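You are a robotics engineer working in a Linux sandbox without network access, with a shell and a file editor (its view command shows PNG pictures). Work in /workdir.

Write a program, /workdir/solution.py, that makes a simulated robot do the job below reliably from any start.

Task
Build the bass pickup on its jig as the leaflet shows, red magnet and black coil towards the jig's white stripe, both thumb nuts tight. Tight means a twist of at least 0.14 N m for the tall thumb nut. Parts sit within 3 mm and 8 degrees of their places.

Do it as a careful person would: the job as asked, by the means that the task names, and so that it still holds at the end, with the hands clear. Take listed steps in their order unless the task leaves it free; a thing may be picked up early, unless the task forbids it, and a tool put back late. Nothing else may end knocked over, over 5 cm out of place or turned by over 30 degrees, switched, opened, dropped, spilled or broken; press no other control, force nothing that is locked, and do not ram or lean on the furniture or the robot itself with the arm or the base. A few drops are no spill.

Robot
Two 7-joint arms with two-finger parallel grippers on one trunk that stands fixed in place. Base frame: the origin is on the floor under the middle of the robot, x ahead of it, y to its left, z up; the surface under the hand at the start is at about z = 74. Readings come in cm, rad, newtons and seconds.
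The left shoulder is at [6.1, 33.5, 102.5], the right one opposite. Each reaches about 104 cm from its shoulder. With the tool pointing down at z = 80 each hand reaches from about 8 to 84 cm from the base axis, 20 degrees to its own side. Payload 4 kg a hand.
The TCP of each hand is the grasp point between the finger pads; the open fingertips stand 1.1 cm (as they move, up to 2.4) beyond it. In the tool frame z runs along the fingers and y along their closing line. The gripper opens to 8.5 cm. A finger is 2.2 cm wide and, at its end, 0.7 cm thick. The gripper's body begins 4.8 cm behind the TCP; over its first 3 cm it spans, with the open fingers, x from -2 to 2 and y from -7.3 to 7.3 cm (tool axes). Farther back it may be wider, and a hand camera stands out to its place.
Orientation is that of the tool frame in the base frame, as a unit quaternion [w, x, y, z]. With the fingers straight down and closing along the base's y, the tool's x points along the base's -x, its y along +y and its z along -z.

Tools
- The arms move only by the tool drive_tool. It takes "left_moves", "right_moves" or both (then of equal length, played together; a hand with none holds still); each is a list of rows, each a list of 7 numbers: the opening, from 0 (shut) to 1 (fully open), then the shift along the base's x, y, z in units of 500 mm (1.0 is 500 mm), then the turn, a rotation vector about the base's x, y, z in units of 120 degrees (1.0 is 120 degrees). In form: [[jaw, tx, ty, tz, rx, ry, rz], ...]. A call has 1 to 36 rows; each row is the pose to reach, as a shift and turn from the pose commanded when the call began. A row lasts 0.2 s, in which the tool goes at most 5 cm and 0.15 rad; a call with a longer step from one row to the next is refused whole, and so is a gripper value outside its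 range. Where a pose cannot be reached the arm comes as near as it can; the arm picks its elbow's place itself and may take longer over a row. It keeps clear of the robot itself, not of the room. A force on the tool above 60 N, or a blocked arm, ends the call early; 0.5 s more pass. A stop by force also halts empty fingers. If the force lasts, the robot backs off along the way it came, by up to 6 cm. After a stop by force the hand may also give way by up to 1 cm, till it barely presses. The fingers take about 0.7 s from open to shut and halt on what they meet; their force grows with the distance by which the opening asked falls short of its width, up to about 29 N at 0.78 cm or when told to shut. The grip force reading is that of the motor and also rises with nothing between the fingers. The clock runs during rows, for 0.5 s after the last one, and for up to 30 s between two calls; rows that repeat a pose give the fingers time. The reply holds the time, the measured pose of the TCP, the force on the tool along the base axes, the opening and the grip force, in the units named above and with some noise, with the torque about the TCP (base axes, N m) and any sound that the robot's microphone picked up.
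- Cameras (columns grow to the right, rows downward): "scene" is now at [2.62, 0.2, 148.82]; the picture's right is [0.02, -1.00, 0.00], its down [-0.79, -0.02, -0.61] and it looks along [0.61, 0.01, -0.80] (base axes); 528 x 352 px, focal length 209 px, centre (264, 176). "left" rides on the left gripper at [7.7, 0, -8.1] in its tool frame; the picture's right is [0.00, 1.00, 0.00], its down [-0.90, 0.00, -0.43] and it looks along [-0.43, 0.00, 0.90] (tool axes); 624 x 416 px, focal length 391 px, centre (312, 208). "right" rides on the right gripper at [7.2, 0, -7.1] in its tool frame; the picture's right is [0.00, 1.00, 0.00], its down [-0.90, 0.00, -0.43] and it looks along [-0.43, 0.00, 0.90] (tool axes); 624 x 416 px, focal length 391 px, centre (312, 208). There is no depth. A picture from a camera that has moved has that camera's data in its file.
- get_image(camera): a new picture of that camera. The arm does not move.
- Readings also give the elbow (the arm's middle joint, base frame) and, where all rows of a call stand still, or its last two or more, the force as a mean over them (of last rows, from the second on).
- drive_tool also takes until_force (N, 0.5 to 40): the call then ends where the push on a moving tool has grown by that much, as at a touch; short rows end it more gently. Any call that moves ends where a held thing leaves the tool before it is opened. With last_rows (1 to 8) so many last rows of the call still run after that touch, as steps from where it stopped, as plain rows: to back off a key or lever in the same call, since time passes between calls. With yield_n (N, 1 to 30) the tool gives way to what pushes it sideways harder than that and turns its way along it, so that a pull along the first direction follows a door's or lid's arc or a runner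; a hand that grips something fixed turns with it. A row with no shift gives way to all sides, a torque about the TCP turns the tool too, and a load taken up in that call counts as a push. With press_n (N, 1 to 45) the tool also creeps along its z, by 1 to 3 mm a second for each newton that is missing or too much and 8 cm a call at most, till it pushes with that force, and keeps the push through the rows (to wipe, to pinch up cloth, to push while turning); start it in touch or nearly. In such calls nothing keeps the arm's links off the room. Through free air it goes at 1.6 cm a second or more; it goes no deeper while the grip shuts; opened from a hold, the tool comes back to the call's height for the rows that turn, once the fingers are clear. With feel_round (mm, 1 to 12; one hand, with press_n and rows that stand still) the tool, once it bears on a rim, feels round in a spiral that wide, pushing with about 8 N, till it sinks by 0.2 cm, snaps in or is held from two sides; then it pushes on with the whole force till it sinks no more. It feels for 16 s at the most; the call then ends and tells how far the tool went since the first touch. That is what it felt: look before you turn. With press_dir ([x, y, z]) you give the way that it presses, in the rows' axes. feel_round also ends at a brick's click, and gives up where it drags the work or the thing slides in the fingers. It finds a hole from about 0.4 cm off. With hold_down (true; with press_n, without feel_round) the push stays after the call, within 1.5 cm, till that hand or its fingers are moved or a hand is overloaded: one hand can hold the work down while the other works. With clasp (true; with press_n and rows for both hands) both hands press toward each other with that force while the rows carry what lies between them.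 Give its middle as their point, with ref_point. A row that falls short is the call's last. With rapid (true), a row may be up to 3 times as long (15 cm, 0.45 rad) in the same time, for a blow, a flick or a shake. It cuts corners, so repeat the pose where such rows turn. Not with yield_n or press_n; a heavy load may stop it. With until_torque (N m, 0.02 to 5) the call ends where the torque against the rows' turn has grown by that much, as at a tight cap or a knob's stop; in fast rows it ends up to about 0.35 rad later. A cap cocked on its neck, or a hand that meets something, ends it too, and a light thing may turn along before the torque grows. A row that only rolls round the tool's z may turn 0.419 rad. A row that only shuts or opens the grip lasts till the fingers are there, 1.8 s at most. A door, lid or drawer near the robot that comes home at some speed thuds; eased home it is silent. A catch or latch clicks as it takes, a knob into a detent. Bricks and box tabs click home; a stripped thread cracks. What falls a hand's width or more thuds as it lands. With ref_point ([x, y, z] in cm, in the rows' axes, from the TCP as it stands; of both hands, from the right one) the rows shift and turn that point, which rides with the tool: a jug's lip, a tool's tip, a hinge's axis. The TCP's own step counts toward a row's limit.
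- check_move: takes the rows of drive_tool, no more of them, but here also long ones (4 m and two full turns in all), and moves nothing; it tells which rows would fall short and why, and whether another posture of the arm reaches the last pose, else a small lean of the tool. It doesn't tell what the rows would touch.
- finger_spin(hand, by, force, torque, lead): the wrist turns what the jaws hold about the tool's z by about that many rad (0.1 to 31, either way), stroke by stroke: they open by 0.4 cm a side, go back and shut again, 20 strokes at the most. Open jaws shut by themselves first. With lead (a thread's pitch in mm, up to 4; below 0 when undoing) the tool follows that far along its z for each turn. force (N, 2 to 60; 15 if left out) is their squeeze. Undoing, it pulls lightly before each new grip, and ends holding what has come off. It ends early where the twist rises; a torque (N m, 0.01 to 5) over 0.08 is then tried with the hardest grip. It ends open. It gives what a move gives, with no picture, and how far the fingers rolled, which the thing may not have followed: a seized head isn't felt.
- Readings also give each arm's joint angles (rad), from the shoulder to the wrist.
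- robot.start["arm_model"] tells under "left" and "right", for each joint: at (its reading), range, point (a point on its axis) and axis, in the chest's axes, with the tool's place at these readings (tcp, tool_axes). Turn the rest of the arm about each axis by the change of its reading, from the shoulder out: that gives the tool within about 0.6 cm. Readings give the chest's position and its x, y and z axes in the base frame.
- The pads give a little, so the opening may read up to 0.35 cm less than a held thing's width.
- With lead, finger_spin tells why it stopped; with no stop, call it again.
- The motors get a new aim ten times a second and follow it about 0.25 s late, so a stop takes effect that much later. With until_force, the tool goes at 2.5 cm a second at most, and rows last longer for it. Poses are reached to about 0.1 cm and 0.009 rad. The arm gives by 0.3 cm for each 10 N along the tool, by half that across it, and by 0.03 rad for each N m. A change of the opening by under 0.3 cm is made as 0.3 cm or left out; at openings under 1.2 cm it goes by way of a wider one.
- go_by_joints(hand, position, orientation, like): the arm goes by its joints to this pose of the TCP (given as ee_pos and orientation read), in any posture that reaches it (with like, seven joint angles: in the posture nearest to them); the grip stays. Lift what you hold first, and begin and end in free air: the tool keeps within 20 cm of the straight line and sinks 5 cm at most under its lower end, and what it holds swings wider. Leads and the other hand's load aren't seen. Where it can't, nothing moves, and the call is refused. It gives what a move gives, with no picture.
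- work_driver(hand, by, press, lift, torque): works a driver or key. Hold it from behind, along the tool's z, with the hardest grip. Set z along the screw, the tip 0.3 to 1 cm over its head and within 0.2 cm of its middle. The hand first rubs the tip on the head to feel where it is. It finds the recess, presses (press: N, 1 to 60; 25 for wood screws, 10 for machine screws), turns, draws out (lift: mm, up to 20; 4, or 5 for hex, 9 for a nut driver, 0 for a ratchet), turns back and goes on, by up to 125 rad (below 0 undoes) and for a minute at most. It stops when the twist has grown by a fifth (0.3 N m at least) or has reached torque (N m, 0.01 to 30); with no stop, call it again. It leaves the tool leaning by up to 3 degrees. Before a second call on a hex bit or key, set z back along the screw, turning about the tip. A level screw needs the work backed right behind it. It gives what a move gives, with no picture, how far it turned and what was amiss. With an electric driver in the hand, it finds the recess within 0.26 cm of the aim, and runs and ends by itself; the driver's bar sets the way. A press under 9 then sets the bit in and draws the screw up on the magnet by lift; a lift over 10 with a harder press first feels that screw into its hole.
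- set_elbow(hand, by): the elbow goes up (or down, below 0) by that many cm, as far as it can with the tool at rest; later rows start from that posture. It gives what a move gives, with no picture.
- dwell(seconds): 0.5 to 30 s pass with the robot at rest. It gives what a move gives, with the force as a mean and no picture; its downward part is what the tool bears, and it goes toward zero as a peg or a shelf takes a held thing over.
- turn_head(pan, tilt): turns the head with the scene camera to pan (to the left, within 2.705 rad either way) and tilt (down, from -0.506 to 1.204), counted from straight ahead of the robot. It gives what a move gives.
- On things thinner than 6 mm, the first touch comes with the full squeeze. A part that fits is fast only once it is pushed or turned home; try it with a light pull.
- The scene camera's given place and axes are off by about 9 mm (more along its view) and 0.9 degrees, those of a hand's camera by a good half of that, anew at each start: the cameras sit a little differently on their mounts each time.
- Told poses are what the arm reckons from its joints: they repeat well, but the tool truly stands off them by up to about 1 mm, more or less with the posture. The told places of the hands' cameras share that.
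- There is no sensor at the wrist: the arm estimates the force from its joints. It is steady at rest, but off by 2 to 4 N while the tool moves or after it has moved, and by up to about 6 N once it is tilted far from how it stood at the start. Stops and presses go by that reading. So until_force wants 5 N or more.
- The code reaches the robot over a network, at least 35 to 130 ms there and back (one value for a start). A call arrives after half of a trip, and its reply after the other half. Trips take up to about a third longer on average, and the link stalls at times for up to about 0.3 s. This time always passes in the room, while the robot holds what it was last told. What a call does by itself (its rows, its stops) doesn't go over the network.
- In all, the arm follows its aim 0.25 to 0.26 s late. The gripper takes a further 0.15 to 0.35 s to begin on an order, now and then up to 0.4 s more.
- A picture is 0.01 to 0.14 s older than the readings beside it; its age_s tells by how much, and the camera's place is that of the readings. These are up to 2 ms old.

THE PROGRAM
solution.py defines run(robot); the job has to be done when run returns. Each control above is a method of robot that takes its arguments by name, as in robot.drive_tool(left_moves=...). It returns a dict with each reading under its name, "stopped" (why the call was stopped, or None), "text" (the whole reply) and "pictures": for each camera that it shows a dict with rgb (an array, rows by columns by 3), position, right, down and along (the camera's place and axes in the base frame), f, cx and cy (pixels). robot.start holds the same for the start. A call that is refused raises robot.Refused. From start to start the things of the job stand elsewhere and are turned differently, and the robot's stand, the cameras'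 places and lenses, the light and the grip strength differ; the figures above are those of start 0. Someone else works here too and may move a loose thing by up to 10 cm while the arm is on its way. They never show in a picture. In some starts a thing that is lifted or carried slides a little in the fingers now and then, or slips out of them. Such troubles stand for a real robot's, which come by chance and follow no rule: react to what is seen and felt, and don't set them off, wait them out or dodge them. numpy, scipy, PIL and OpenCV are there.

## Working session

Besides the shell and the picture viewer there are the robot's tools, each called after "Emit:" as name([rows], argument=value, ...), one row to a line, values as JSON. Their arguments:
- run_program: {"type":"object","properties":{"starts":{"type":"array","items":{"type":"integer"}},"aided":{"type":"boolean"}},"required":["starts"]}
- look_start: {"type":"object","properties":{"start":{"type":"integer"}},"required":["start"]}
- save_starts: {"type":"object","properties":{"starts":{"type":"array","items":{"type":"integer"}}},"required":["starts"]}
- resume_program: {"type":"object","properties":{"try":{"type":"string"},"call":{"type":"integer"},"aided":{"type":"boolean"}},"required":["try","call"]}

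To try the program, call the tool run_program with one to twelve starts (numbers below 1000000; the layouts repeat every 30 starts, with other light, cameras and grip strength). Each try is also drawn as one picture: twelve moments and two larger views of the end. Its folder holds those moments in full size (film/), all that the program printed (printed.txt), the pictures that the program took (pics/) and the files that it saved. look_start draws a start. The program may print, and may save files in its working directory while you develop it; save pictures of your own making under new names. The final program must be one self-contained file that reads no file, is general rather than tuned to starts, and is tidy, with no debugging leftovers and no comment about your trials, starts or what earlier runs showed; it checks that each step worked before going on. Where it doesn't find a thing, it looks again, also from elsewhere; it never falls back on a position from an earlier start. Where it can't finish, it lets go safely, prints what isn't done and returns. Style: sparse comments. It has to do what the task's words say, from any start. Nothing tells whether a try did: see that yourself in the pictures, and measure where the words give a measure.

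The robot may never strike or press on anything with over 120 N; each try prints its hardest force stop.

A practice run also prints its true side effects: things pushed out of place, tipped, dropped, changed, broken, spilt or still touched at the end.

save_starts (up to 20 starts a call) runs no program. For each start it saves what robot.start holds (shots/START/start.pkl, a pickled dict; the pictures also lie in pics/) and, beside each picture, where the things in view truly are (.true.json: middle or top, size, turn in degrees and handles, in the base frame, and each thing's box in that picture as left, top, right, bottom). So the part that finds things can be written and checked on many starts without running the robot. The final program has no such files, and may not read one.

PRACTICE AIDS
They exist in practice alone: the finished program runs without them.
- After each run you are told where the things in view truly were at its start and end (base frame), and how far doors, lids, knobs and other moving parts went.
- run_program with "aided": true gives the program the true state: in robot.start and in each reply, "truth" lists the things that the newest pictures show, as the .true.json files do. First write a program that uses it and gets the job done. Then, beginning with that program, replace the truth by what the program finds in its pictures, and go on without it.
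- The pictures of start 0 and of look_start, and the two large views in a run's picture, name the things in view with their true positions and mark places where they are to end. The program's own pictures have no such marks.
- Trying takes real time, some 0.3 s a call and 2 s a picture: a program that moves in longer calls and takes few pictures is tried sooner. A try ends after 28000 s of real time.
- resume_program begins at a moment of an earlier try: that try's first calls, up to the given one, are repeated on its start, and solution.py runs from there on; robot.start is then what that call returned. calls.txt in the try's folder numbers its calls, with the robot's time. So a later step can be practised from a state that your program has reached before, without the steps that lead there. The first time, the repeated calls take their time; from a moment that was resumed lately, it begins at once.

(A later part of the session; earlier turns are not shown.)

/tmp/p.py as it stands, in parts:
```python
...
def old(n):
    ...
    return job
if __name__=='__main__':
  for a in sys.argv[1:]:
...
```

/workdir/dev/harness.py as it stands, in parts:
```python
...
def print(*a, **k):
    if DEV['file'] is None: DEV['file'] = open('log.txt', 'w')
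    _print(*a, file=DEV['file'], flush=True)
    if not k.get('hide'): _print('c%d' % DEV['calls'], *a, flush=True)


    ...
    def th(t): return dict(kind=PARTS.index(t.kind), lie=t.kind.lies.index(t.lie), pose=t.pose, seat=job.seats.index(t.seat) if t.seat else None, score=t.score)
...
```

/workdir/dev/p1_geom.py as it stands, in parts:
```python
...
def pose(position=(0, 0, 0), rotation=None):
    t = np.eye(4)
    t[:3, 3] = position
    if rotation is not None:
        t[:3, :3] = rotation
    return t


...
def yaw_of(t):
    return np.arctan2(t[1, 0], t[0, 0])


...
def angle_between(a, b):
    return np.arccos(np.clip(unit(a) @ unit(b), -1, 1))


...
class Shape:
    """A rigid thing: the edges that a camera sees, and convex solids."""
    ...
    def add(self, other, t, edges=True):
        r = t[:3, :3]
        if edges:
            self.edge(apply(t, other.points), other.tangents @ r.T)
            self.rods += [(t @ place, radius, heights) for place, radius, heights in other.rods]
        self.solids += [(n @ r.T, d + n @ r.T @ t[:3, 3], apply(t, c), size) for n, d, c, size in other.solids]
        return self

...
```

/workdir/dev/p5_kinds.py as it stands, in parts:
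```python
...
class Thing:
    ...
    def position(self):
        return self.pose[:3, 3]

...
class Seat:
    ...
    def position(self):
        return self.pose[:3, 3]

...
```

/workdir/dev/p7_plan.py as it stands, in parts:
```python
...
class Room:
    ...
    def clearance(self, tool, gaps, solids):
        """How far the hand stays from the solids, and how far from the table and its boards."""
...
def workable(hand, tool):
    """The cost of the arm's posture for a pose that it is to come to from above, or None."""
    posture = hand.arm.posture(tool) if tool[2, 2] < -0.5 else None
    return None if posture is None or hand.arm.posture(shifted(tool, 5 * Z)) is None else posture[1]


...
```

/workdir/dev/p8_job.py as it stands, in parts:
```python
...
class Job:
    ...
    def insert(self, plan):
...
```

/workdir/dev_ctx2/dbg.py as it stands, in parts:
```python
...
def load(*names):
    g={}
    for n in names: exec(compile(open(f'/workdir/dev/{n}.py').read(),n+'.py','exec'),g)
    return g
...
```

```bash
cd /workdir; cat > /tmp/why.py <<'EOF'
import sys; sys.path.insert(0,'/tmp')
from p import *
def why(job,th,holds=None):
    room=job.room
    print('==',th.kind.name,th.position,'yaw %.0f tilt %.0f'%(np.degrees(yaw_of(th.pose)),np.degrees(angle_between(th.pose[:3,2],Z))),'lie',th.kind.lies.index(th.lie))
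    rows=[]
    for hand in job.hands:
        for hold in holds or th.lie.holds:
            for tw in th.lie.twins[::max(1,len(th.lie.twins)//6)]:
                tool=th.pose@tw@hold.tool
                if workable(hand,tool) is None: continue
                gaps=(hold.width+.6,hold.width)
                parts={'furn':room.furniture,'jig':Shape().add(room.jig.lie.shape,room.jig.pose,False)}
                parts.update({o.kind.name+str(i):Shape().add(o.lie.shape,o.pose,False) for i,o in enumerate(room.things) if o is not th and np.linalg.norm(o.position-th.position)<25})
                c={k:room.clearance(tool,gaps,s)[0] for k,s in parts.items()}; c['below']=room.clearance(tool,gaps,Shape())[1]+.08
                k=min(c,key=c.get); rows.append((c[k],k,hand.side,round(np.degrees(hold.lean)),hold.tool[:3,3]))
    rows.sort(key=lambda r:-r[0]); print(len(rows),'reachable')
    for r in rows[:3]: print('   %.2f'%r[0],*r[1:])
if __name__=='__main__':
  for n,x,y in [(6,56.35,-29.8),(6,80.9,-31.8),(0,75.3,29.4),(0,72.4,-10.3),(0,87.6,-27.4),(11,83.7,-37.3),(14,77.4,-6.6),(14,74.2,-17.4),(14,80.3,-37.3),(1,38.6,-.2),(1,69.7,3.7)]:
    job=old(n); th=min(job.room.things,key=lambda t:np.linalg.norm(t.position[:2]-(x,y))); print(n,end=' '); why(job,th)
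  for n in (0,1,14):
    print(n,[(c.round(1).tolist(),(d[0]+d[2]).round(1),(d[1]+d[3]).round(1)) for nn,d,c,s in old(n).room.furniture.solids])
EOF
timeout 500 python3 /tmp/why.py; python3 -c "
import json
print([t for t in json.load(open('shots/0/pics/000_scene.true.json'))['things'] if 'leaf' in t['name']])" 2>&1 | cut -c1-900; head -c 600 shots/0/pics/000_scene.true.json
```

```text
c0 6
c0 == pole piece [ 56.35 -29.8   73.71] yaw 1 tilt 1 lie 1
c0 48 reachable
c0    -0.05 below right -10 [1.05 0.   2.7 ]
c0    -0.05 below right 10 [-1.05  0.    2.7 ]
c0    -0.06 below right 10 [-0.45  0.    2.7 ]
c0 6
c0 == thumb nut [ 80.89 -31.78  74.47] yaw 1 tilt 16 lie 1
c0 8 reachable
c0    -1.46 furn right 30 [1.   0.   2.89]
c0    -1.71 furn right 30 [1.17 0.   3.24]
c0    -2.02 furn right 30 [1.6  0.   2.89]
c0 0
c0 == red magnet [75.33 29.39 74.57] yaw 55 tilt 10 lie 0
c0 138 reachable
c0    -0.12 furn left -30 [3.01 0.   2.85]
c0    -0.12 furn left 30 [-3.01  0.    2.85]
c0    -0.20 furn left -30 [2.95 0.   3.05]
c0 0
c0 == black coil [ 72.42 -10.26  73.98] yaw 93 tilt 0 lie 0
c0 118 reachable
c0    -0.13 jig right -30 [2.84 0.   3.43]
c0    -0.13 jig right 30 [-2.84  0.    3.43]
c0    -0.14 jig right -20 [2.58 0.   3.43]
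c0 0
c0 == thumb nut [ 87.56 -27.41  74.  ] yaw -52 tilt 0 lie 1
c0 0 reachable
c0 11
c0 == thumb nut [ 83.71 -37.33  74.  ] yaw -39 tilt 0 lie 1
c0 16 reachable
c0    0.02 furn right 20 [1.94 0.   3.24]
c0    0.02 furn right -20 [1.94 0.   3.24]
c0    -0.17 furn right 20 [1.63 0.   2.89]
c0 14
c0 == blue magnet [77.43 -6.56 73.81] yaw 66 tilt 3 lie 0
c0 84 reachable
c0    -1.22 furn right -30 [3.01 0.   2.85]
c0    -1.22 furn right 30 [-3.01  0.    2.85]
c0    -1.23 furn right -30 [2.95 0.   3.05]
c0 14
c0 == cream coil [ 74.21 -17.43  73.95] yaw 84 tilt 0 lie 0
c0 92 reachable
c0    0.05 furn right -30 [2.99 0.   3.13]
c0    0.05 furn right 30 [-2.99  0.    3.13]
c0    0.03 furn right -30 [2.84 0.   3.43]
c0 14
c0 == thumb nut [ 80.31 -37.26  73.97] yaw -59 tilt 0 lie 1
c0 20 reachable
c0    -1.24 furn right -10 [1.57 0.   2.81]
c0    -1.35 furn right 10 [1.57 0.   2.81]
c0    -1.51 furn right -10 [1.25 0.   3.16]
c0 1
c0 == pole piece [38.62 -0.23 73.98] yaw 7 tilt 0 lie 0
c0 60 reachable
c0    -0.01 pole piece10 left 0 [-0.03  0.    3.93]
c0    -0.01 pole piece10 right 0 [-0.03  0.    3.93]
c0    -0.01 pole piece10 left 0 [-0.03  0.    3.93]
c0 1
c0 == thumb nut [69.7   3.68 74.02] yaw -153 tilt 0 lie 1
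c0 68 reachable
c0    -0.07 below left 10 [ 2.75 -0.    3.16]
c0    -0.07 below left -10 [2.75 0.   3.16]
c0    -0.07 below right 10 [ 2.75 -0.    3.16]
c0 0 [([90.5, 42.9, 79.5], np.float64(11.6), np.float64(6.4)), ([66.8, 36.5, 79.5], np.float64(7.1), np.float64(8.2)), ([89.6, -1.9, 87.5], np.float64(9.6), np.float64(45.1))]
c0 1 [([54.1, 45.2, 79.5], np.float64(7.9), np.float64(8.1)), ([85.2, 40.6, 87.5], np.float64(15.4), np.float64(17.1)), ([56.9, 31.1, 79.5], np.float64(7.1), np.float64(7.2)), ([85.2, -11.4, 87.5], np.float64(15.4), np.float64(44.6))]
c0 14 [([59.1, 45.2, 79.5], np.float64(7.4), np.float64(8.1)), ([87.8, 40.4, 87.5], np.float64(16.6), np.float64(10.9)), ([61.8, 31.2, 79.5], np.float64(6.9), np.float64(6.9)), ([87.6, -10.0, 87.5], np.float64(44.9), np.float64(11.7)), ([37.8, -47.4, 79.5], np.float64(3.6), np.float64(4.9))]
[]
{"time_s": 0.0, "things": [{"name": "brass base plate", "centre": [57.1, -4.6, 75.6], "size": [14.4, 5.0, 3.2], "yaw": -105.0, "tilt": 0, "foot_top_z": [74.0, 77.2], "box": [261, 173, 295, 190]}, {"name": "red bar magnet", "centre": [75.2, 29.4, 75.0], "size": [7.4, 1.1, 1.0], "yaw": 55.0, "tilt": 8, "foot_top_z": [74.0, 76.0], "box": [203, 146, 215, 154]}, {"name": "black coil", "centre": [72.4, -10.3, 74.7], "size": [9.8, 2.1, 1.4], "yaw": 93.0, "tilt": 0, "foot_top_z": [74.0, 75.4], "box": [279, 153, 300, 158]}, {"name": "pole piece", "centre": [47.1, -3.6, 75.2], "size": [1.0, 1.0, 2.4], "
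```

```bash
cd /workdir; ls; ls dev; wc -l dev/*.py; cat dev/build.sh; cat dev/p1_geom.py
```

```text
dev
dev_ctx2
pics
runs
shots
solution.py
start0
base0.py
build.sh
collect.py
dbg.py
exp1.py
exp2.py
exp3.py
harness.py
m1.py
m2.py
meas.py
mo.py
mont.py
p1_geom.py
p2_fit.py
p3_models.py
p4_hand.py
p5_kinds.py
p6_find.py
p7_plan.py
p8_job.py
sv.py
    30 dev/base0.py
    33 dev/collect.py
    23 dev/dbg.py
    36 dev/exp1.py
    37 dev/exp2.py
    44 dev/exp3.py
   118 dev/harness.py
    19 dev/m1.py
    69 dev/m2.py
    90 dev/meas.py
    16 dev/mo.py
     7 dev/mont.py
   218 dev/p1_geom.py
   150 dev/p2_fit.py
   130 dev/p3_models.py
   236 dev/p4_hand.py
   145 dev/p5_kinds.py
   135 dev/p6_find.py
   349 dev/p7_plan.py
   468 dev/p8_job.py
    16 dev/sv.py
  2369 total
#!/bin/bash
cd /workdir/dev
cat p1_geom.py p2_fit.py p3_models.py p4_hand.py p5_kinds.py p6_find.py p7_plan.py p8_job.py "$@" > ../solution.py
cd ..; python3 -c "import solution" && rm -rf __pycache__
"""Builds the bass pickup on its jig. Lengths are in cm, poses are 4 x 4 matrices."""
import bisect
import collections
import contextlib
import functools
import itertools
import re

import cv2
import numpy as np
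from scipy import fft, ndimage, optimize
from scipy.spatial.transform import Rotation

X, Y, Z = np.eye(3)
SIDES = ("left", "right")


def log(*words, **more):
    pass


# ---------------------------------------------------------------- geometry

def unit(v):
    v = np.asarray(v, float)
    return v / (np.linalg.norm(v, axis=-1, keepdims=True) + 1e-12)


def turn(vector):
    return cv2.Rodrigues(np.asarray(vector, float))[0]


def turn_of(rotation):
    return Rotation.from_matrix(rotation[:3, :3]).as_rotvec()


def pose(position=(0, 0, 0), rotation=None):
    t = np.eye(4)
    t[:3, 3] = position
    if rotation is not None:
        t[:3, :3] = rotation
    return t


def flat(x, y, z, yaw=0.0):
    return pose((x, y, z), turn(yaw * Z))


def inv(t):
    return pose(-t[:3, :3].T @ t[:3, 3], t[:3, :3].T)


def apply(t, points):
    return np.asarray(points, float) @ t[:3, :3].T + t[:3, 3]


def shifted(t, by):
    return pose(t[:3, 3] + by, t[:3, :3])


def nudged(t, step):
    """The pose moved by step[:3] and turned about its own origin by step[3:]."""
    return pose(t[:3, 3] + step[:3], turn(step[3:]) @ t[:3, :3])


def difference(a, b):
    """The step that takes b to a."""
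    return np.r_[a[:3, 3] - b[:3, 3], turn_of(a[:3, :3] @ b[:3, :3].T)]


def yaw_of(t):
    return np.arctan2(t[1, 0], t[0, 0])


def wrap(angle, period=2 * np.pi):
    return (angle + period / 2) % period - period / 2


def angle_between(a, b):
    return np.arccos(np.clip(unit(a) @ unit(b), -1, 1))


def frame(z_axis, x_hint):
    z = unit(z_axis)
    y = unit(np.cross(z, x_hint))
    return np.column_stack([np.cross(y, z), y, z])


def spread(length, step):
    count = max(1, int(length / step + 0.513))
    return (np.arange(count) + 0.5) / count


def outline(length, width, radius, step):
    """Points round a rectangle with rounded corners, and their tangents."""
    points, tangents = [], []
    half = np.array([length / 2 - radius, width / 2 - radius, 0])
    for k, sign in enumerate([(1, 1, 0), (-1, 1, 0), (-1, -1, 0), (1, -1, 0)]):
        corner = half * sign
        if radius > 0.1:
            for a in (k + spread(max(radius * np.pi / 2, 2 * step), step)) * np.pi / 2:
                points.append(corner + radius * np.array([np.cos(a), np.sin(a), 0]))
                tangents.append([-np.sin(a), np.cos(a), 0])
        out, along = (Y, -X, -Y, X)[k], (-X, -Y, X, Y)[k]
        run = 2 * half[k % 2]
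        if run > 0.05:
            for s in spread(run, step):
                points.append(corner + radius * out + s * run * along)
                tangents.append(along)
    return np.array(points), np.array(tangents, float)


class Shape:
    """A rigid thing: the edges that a camera sees, and convex solids."""

    def __init__(self, step=0.3):
        self.step = step
        self.points, self.tangents = np.zeros((0, 3)), np.zeros((0, 3))
        self.rods = []
        self.solids = []

    def edge(self, points, tangents):
        self.points = np.vstack([self.points, points])
        self.tangents = np.vstack([self.tangents, np.broadcast_to(tangents, np.shape(points))])
        return self

    def line(self, a, b):
        a, b = np.array(a, float), np.array(b, float)
        return self.edge(a + spread(np.linalg.norm(b - a), self.step)[:, None] * (b - a), unit(b - a))

    def rim(self, length, width, radius, z, at=(0, 0)):
        points, tangents = outline(length, width, radius, self.step * (0.6 if length < 2.5 else 1))
        return self.edge(points + (*at, z), tangents)

    def ring(self, diameter, z, at=(0, 0)):
        return self.rim(diameter, diameter, diameter / 2, z, at)

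    def solid(self, length, width, radius, low, high, at=(0, 0)):
        a = np.arange(0, 16, 1 if radius > 0.3 else 2 if radius > 0.1 else 4) * np.pi / 8
        normals = np.column_stack([np.cos(a), np.sin(a), 0 * a])
        reach = np.abs(normals) @ (length / 2 - radius, width / 2 - radius, 0) + radius + normals @ (*at, 0)
        centre = np.array([*at, (low + high) / 2])
        self.solids.append((np.vstack([normals, Z, -Z]), np.r_[reach, high, -low], centre,
                            np.linalg.norm([length, width, high - low]) / 2))
        return self

    def block(self, length, width, radius, low, high, at=(0, 0)):
        self.solid(length, width, radius, low, high, at)
        self.rim(length, width, radius, low, at).rim(length, width, radius, high, at)
        if radius <= 0.1 and high - low > 0.5:
            for sx, sy in itertools.product((-0.5, 0.5), repeat=2):
                x, y = at[0] + sx * length, at[1] + sy * width
                self.line((x, y, low), (x, y, high))
        return self

    def rod(self, diameter, low, high, at=(0, 0)):
        heights = low + (high - low) * spread(high - low, self.step * 0.6)
        self.rods.append((flat(*at, 0), diameter / 2, heights))
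        return self.solid(diameter, diameter, diameter / 2, low, high, at)

    def add(self, other, t, edges=True):
        r = t[:3, :3]
        if edges:
            self.edge(apply(t, other.points), other.tangents @ r.T)
            self.rods += [(t @ place, radius, heights) for place, radius, heights in other.rods]
        self.solids += [(n @ r.T, d + n @ r.T @ t[:3, 3], apply(t, c), size) for n, d, c, size in other.solids]
        return self

    def grown(self, by):
        s = Shape()
        s.solids = [(normals, reach + by, centre, size + max(by, 0)) for normals, reach, centre, size in self.solids]
        return s

    def edges(self, eye):
        """Edge points and tangents, with the outlines that rods have from this eye."""
        points, tangents = [self.points], [self.tangents]
        for place, radius, heights in self.rods:
            e = apply(inv(place), eye)
            half = np.arccos(min(1.0, radius / (np.hypot(e[0], e[1]) + 1e-9)))
            for a in np.arctan2(e[1], e[0]) + np.array([-half, half]):
                points.append(apply(place, heights[:, None] * Z + radius * np.array([np.cos(a), np.sin(a), 0])))
                tangents.append(np.tile(place[:3, 2], (len(heights), 1)))
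        return np.vstack(points), np.vstack(tangents)

    def hides(self, points, eye, grow=-0.025):
        """Which of the points lie behind a solid, seen from the eye."""
        hidden = np.zeros(len(points), bool)
        rays = eye - points
        ways = unit(rays)
        for normals, reach, centre, size in self.solids:
            near = np.flatnonzero(np.linalg.norm(np.cross(ways, eye - centre), axis=1) < size + abs(grow))
            if not len(near):
                continue
            room, rate = reach + grow - points[near] @ normals.T, rays[near] @ normals.T
            s = room / np.where(np.abs(rate) < 1e-9, 1e-9, rate)
            enter = np.where(rate <= -1e-9, s, 0).max(1).clip(0)
            leave = np.where(rate > -1e-9, s, 1).min(1).clip(None, 1)
            hidden[near] |= enter < leave
        return hidden

    def heights(self, points, floor):
        """The top of the solids over each point, or the floor."""
        best = np.full(len(points), float(floor))
        for normals, reach, _, _ in self.solids:
            room, up = reach - points[:, :2] @ normals[:, :2].T, normals[:, 2] > 1e-3
            top = (room[:, up] / normals[up, 2]).min(1)
            best = np.where((top[:, None] * normals[:, 2] < room + 0.005).all(1), np.maximum(best, top), best)
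        return best

    def distance(self, points, within=3.0):
        """How far each point is from the solids, below 0 inside them."""
        best = np.full(len(points), within)
        middle = points.mean(0)
        radius = np.linalg.norm(points - middle, axis=1).max()
        for normals, reach, centre, size in self.solids:
            if np.linalg.norm(centre - middle) < radius + size + within:
                best = np.minimum(best, (points @ normals.T - reach).max(1))
        return best
```

```bash
cd /workdir; cat dev/p2_fit.py dev/p3_models.py
```

```text
# ---------------------------------------------------------------- fitting shapes to pictures

class View:
    """One picture of a hand's camera. The camera's mount belongs to the hand and is refined there."""

    def __init__(self, hand, picture, tool, gap):
        self.hand, self.tool, self.gap = hand, tool, gap
        self.rgb = np.ascontiguousarray(picture["rgb"])
        self.f, self.centre = picture["f"], np.array([picture["cx"], picture["cy"]]) - 0.5
        self.size = np.array(self.rgb.shape[1::-1])
        self.fingers = fingers(gap)
        self._slopes = self._open = None
        sample = self.rgb[:300:4, ::4].reshape(-1, 3) + 1.0
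        self.greys = sample[(np.abs(np.log(sample[:, 0] / sample[:, 2])) < 0.26) & (np.abs(sample[:, 1] - 125) < 80)]
        self.light = np.median(self.greys[:, 1]) if len(self.greys) > 500 else 150.0

    @property
    def camera(self):
        return self.tool @ self.hand.mount

    def pixels(self, points):
        c = apply(inv(self.camera), points)
        return self.f * c[..., :2] / np.maximum(c[..., 2:], 0.1) + self.centre

    def rays(self, pixels):
        p = (np.asarray(pixels, float) - self.centre) / self.f
        return np.concatenate([p, np.ones_like(p[..., :1])], -1) @ self.camera[:3, :3].T

    def on_plane(self, pixels, z):
        eye, rays = self.camera[:3, 3], self.rays(pixels)
        return eye + rays * (z - eye[2]) / np.minimum(rays[..., 2:], -1e-3)

    def shows(self, points, margin=4, grow=0.08):
        uv = self.pixels(points)
        inside = ((uv > margin) & (uv < self.size - 1 - margin)).all(1)
        local, eye = apply(inv(self.tool), points), self.hand.mount[:3, 3]
        return inside & ~self.fingers.hides(local, eye, grow)

    def redraw(self, points, blur=0.0):
        """The colours at a grid of points, and as a fourth channel whether they are in sight."""
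        if self._open is None:
            self._open = np.full(self.rgb.shape[:2], 255, np.uint8)
            for length, width, low, high, at in finger_boxes(self.gap):
                corners = itertools.product(at[0] + np.array([-0.5, 0.5]) * (length + 0.2),
                                            at[1] + np.array([-0.5, 0.5]) * (width + 0.2), (low, high + 0.1))
                hull = cv2.convexHull(self.pixels(apply(self.tool, list(corners))).astype(np.int32))
                cv2.fillConvexPoly(self._open, hull, 0)
        image = np.dstack([self.rgb, self._open]).astype(np.float32)
        if blur > 0.3:
            image = cv2.GaussianBlur(image, (0, 0), blur)
        return cv2.remap(image, self.pixels(points).astype(np.float32), None, cv2.INTER_LINEAR)

    def tones(self, rgb):
        """Brightness, redness and yellowness against the table."""
        level = np.log((rgb[..., :3] + 3) / (self.hand.grey + 3))
        return rgb[..., 1] / self.light, level[..., 0] - level[..., 1], level[..., 1] - level[..., 2]

    def slopes(self):
        if self._slopes is None:
            image = cv2.GaussianBlur(self.rgb.astype(np.float32), (0, 0), 0.6)
            light = cv2.GaussianBlur(image.max(2), (0, 0), 3)[..., None] + 40
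            self._slopes = [(cv2.Scharr(image, -1, *d) / (32 * light)).astype(np.float16) for d in ((1, 0), (0, 1))]
        return self._slopes

    def profile(self, uv, normal, reach):
        """The strength of edges that cross each normal, at whole pixels within reach."""
        steps = np.arange(-reach - 1, reach + 2)
        at = uv[:, None] + steps[:, None] * normal[:, None]
        low = np.maximum(at.min((0, 1)).astype(int) - 1, 0)
        high = np.maximum(at.max((0, 1)).astype(int) + 3, low + 2)
        at = (at - low).astype(np.float32)
        gx, gy = (cv2.remap(g[low[1]:high[1], low[0]:high[0]].astype(np.float32), at, None, cv2.INTER_LINEAR)
                  for g in self.slopes())
        nx, ny = normal[:, 0, None, None], normal[:, 1, None, None]
        across, along = np.linalg.norm(gx * nx + gy * ny, axis=2), np.linalg.norm(gy * nx - gx * ny, axis=2)
        return across, along


def edge_samples(view, shape, t, screen=None):
    """The visible edge points of a shape at pose t, and their normals in the picture."""
    eye = view.camera[:3, 3]
    local_eye = apply(inv(t), eye)
    local, tangents = shape.edges(local_eye)
    points = apply(t, local)
    uv = view.pixels(points)
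    run = (view.pixels(points + 0.01 * tangents @ t[:3, :3].T) - uv) * np.linalg.norm(points - eye, axis=1)[:, None]
    front = ~shape.hides(local, local_eye) & (np.linalg.norm(run, axis=1) > 0.002 * view.f)
    keep = front & view.shows(points)
    if screen is not None and keep.any():
        keep[keep] = ~screen.hides(points[keep], eye, 0.03)
    normal = unit(run[keep])[:, ::-1] * (1, -1)
    return points[keep], uv[keep], normal, keep.sum() / max(front.sum(), 1)


def match_edges(view, uv, normal, sigma):
    """For each sample the offset to its likely edge, and the belief that it has one."""
    reach = int(np.ceil(2.5 * sigma + 1))
    across, along = view.profile(uv, normal, reach)
    a, b, c = across[:, :-2], across[:, 1:-1], across[:, 2:]
    peak = (b > a) & (b >= c)
    offset = np.arange(-reach, reach + 1) + np.where(peak, 0.5 * (a - c) / np.minimum(a - 2 * b + c, -1e-9), 0)
    strength = np.maximum(b - 1.2 * along[:, 1:-1] - 0.008, 0) * peak
    weight = strength / (strength + 0.03) * np.exp(-0.5 * (offset / sigma) ** 2)
    total = weight.sum(1)
    return (weight * offset).sum(1) / (total + 1e-9), total / (total + 0.15), weight.max(1)


def pixel_gradient(view, points, normal):
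    """How each sample moves along its normal, in pixels, as its point moves in the room."""
    camera = view.camera
    c = apply(inv(camera), points)
    g = np.column_stack([normal, -(normal * c[:, :2]).sum(1) / c[:, 2]]) * view.f / c[:, 2:]
    return g @ camera[:3, :3].T


class Fit:
    def __init__(self, t, score, seen, covariance):
        self.pose, self.score, self.seen, self.covariance = t, score, seen, covariance


COARSE, MEDIUM, FINE = (9, 7, 5, 4, 3, 2, 1.5, 1, 1, 0.8), (4, 3, 2, 1.5, 1, 1, 0.8), (2, 1.5, 1, 0.8, 0.8)


def fit(shape, start, views, doubt, sigmas=MEDIUM, screen=None, prior=None):
    """Moves a shape till its edges lie on those of the views.

    doubt holds the six standard deviations of the prior pose (or is its 6 x 6 covariance).
    """
    t, prior = start, start if prior is None else prior
    stiffness = np.linalg.inv(doubt) if np.ndim(doubt) == 2 else np.diag(1 / np.square(doubt))
    for sigma in (*sigmas, None):
        h, g = stiffness.copy(), stiffness @ difference(prior, t)
        quality, seen = [], 0.0
        for view in views:
            points, uv, normal, share = edge_samples(view, shape, t, screen)
            if len(points) < 4:
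                continue
            offset, belief, best = match_edges(view, uv, normal, sigma or 1.0)
            gradient = pixel_gradient(view, points, normal)
            jacobian = np.hstack([gradient, np.cross(points - t[:3, 3], gradient)])
            weight = belief / (0.8 + 0.5 * (sigma or 1.0)) ** 2
            h += jacobian.T @ (jacobian * weight[:, None])
            g += jacobian.T @ (weight * offset)
            quality.append(best)
            seen += share
        if sigma:
            t = nudged(t, np.linalg.solve(h, g))
    return Fit(t, np.concatenate(quality).mean() if quality else 0.0, seen, np.linalg.inv(h))


# ---------------------------------------------------------------- the things

TABLE = 74.0
JIG_HEIGHT, PLATE_THICKNESS, BOARD = 1.2, 0.15, 0.8
BOLT, STUD, POST, ROW, PITCH = 9.7, 6.4, 4.3, 1.15, 1.9
STUD_HEIGHT, POST_HEIGHT, COIL_SEAT, THREAD_START, THREAD_END = 1.87, 3.2, 1.15, 0.88, 0.36
FULL_GAP, RELEASE = 8.5, 0.4


def make_jig():
    """Origin in the middle of the top, the stripe on the side of -y."""
    s = Shape().solid(17, 8, 0, -JIG_HEIGHT, 0).rim(16.9, 7.98, 0, -0.01)
    for y, z in ((-2.72, 0.02), (-4.01, 0.02), (-4.01, -0.86)):
        s.line((-8.05, y, z), (8.05, y, z))
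    for k in (-1, 1):
        s.line((k * 8.05, -4.01, 0.02), (k * 8.05, -2.72, 0.02))
        s.rod(0.5, 0, STUD_HEIGHT - 0.3, (k * STUD, 0)).ring(0.31, STUD_HEIGHT, (k * STUD, 0))
        s.solid(2.4, 2.32, 0, -JIG_HEIGHT, -0.8, (k * 9.45, 0)).rim(2.4, 2.32, 0, -0.8, (k * 9.45, 0))
        s.ring(0.87, -0.5, (k * BOLT, 0))
    return s


def make_plate():
    s = Shape().solid(14.4, 5, 0.6, 0, PLATE_THICKNESS).rim(14.4, 5, 0.6, PLATE_THICKNESS)
    for k in (-1, 1):
        s.ring(0.6, PLATE_THICKNESS, (k * STUD, 0))
        for row in (-ROW, ROW):
            s.rod(0.38, PLATE_THICKNESS, POST_HEIGHT - 0.2, (k * POST, row))
    return s


def make_coil():
    s = Shape().solid(9.8, 2.15, 0.95, 0, 1.4).rim(9.8, 2.15, 0.95, 1.4).rim(9.8, 2.15, 0.95, 0.04)
    for k in (-1, 1):
        s.ring(0.42, 1.4, (k * POST, 0))
    for k in range(4):
        s.ring(0.96, 1.4, ((k - 1.5) * PITCH, 0))
    return s


def make_cover():
    s = Shape().block(10.58, 5, 0, 0, 3.28)
    for k in (-1, 1):
        s.solid(2.1, 1.8, 0.25, 0, 0.18, (k * 6.1, 0)).rim(2.1, 1.8, 0.25, 0.18, (k * 6.1, 0))
        s.ring(0.68, 0.18, (k * STUD, 0))
        for j in range(4):
            s.ring(1.1, 3.28, ((j - 1.5) * PITCH, k * ROW))
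    return s


def make_pole():
    return Shape().rod(0.94, 0.08, 2.32).solid(0.8, 0.8, 0.4, 0, 2.4).ring(0.85, 2.4).ring(0.85, 0)


def make_nut():
    s = Shape().rod(0.92, 0, 3.48).rod(1.96, 3.48, 4.58)
    return s.ring(1.9, 4.58).ring(1.9, 3.48).ring(0.9, 0).ring(0.9, 1.82)


def make_magnet():
    return Shape().block(7.4, 1.08, 0, 0, 1.0)


def make_pole_board():
    s = Shape(0.6).solid(17, 23, 0, 0, BOARD).rim(17, 23, 0, BOARD)
    s.solid(16, 7.2, 0, BOARD, 1.7, (0, -7.1)).rim(16, 7.2, 0, 1.7, (0, -7.1))
    for k, y in itertools.product(range(-2, 3), (-5.2, -9.0)):
        s.ring(1.1, 1.7, (3.2 * k, y))
    return s


def make_cover_board():
    s = Shape(0.6).solid(19, 24, 0, 0, BOARD).rim(19, 24, 0, BOARD)
    for x in (-3.55, 3.55):
        s.solid(0.8, 6, 0, BOARD, 1.5, (x, 1.65)).rim(0.8, 6, 0, 1.5, (x, 1.65))
    return s


def tip(gap):
    """How far the fingertips stand beyond the TCP."""
    return 2.43 - 0.095 * (gap / 2 - 0.5) ** 2


def finger_boxes(gap):
    """Length, width, low, high and middle of the boxes that make up the fingers, in the tool's frame."""
    end, boxes = tip(gap), []
    for k in (-1, 1):
        boxes += [(2.2, 0.7, end - 3.8, end, (0, k * (gap / 2 + 0.35))),
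                  (1.6, 0.6, end - 3.8, end - 0.6, (0, k * (gap / 2 + 1.0))),
                  (3.0, 1.5, end - 7, end - 3.5, (0, k * (gap / 2 + 0.7))),
                  (3.2, 2.2, end - 7, end - 4.1, (0, k * (gap / 2 + 2.3)))]
    return boxes


BODY_BOXES = [(4, 14.6, -8.5, -4.8, (0, 0)), (7.8, 8.4, -10.5, -8.2, (0, 0)), (7.8, 7.8, -21, -10.2, (0, 0)),
              (9.4, 9.4, -34, -21, (0, 0)), (2.4, 4.2, -12, -8.2, (-4.4, 0)), (6.8, 4.6, -12.5, -7.6, (7.0, 0)),
              (5, 10, -17.2, -13.5, (6, 0))]


def boxes_shape(boxes):
    s = Shape()
    for length, width, low, high, at in boxes:
        s.solid(length, width, 0, low, high, at)
    return s


def fingers(gap):
    return boxes_shape(finger_boxes(gap))


def boxes_skin(boxes, step):
    """Points on the faces of boxes."""
    skin = []
    for length, width, low, high, at in boxes:
        size = np.array([length, width, high - low])
        axes = [np.linspace(-0.5, 0.5, int(np.ceil(s / step)) + 1) for s in size]
        grid = np.stack(np.meshgrid(*axes), -1).reshape(-1, 3)
        skin.append(grid[np.abs(grid).max(1) > 0.499] * size + (*at, (low + high) / 2))
    return np.vstack(skin)


@functools.lru_cache(maxsize=None)
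def hand_skin(gap):
    """Points on the hand, and the room that each of them wants."""
    boxes = finger_boxes(gap)
    parts = [(boxes_skin(boxes[0:2] + boxes[4:6], 0.35), 0.0), (boxes_skin(boxes[2:4] + boxes[6:8], 0.8), 0.4),
             (boxes_skin(BODY_BOXES, 1.4), 0.7)]
    return np.vstack([points for points, _ in parts]), np.concatenate([np.full(len(p), room) for p, room in parts])
```

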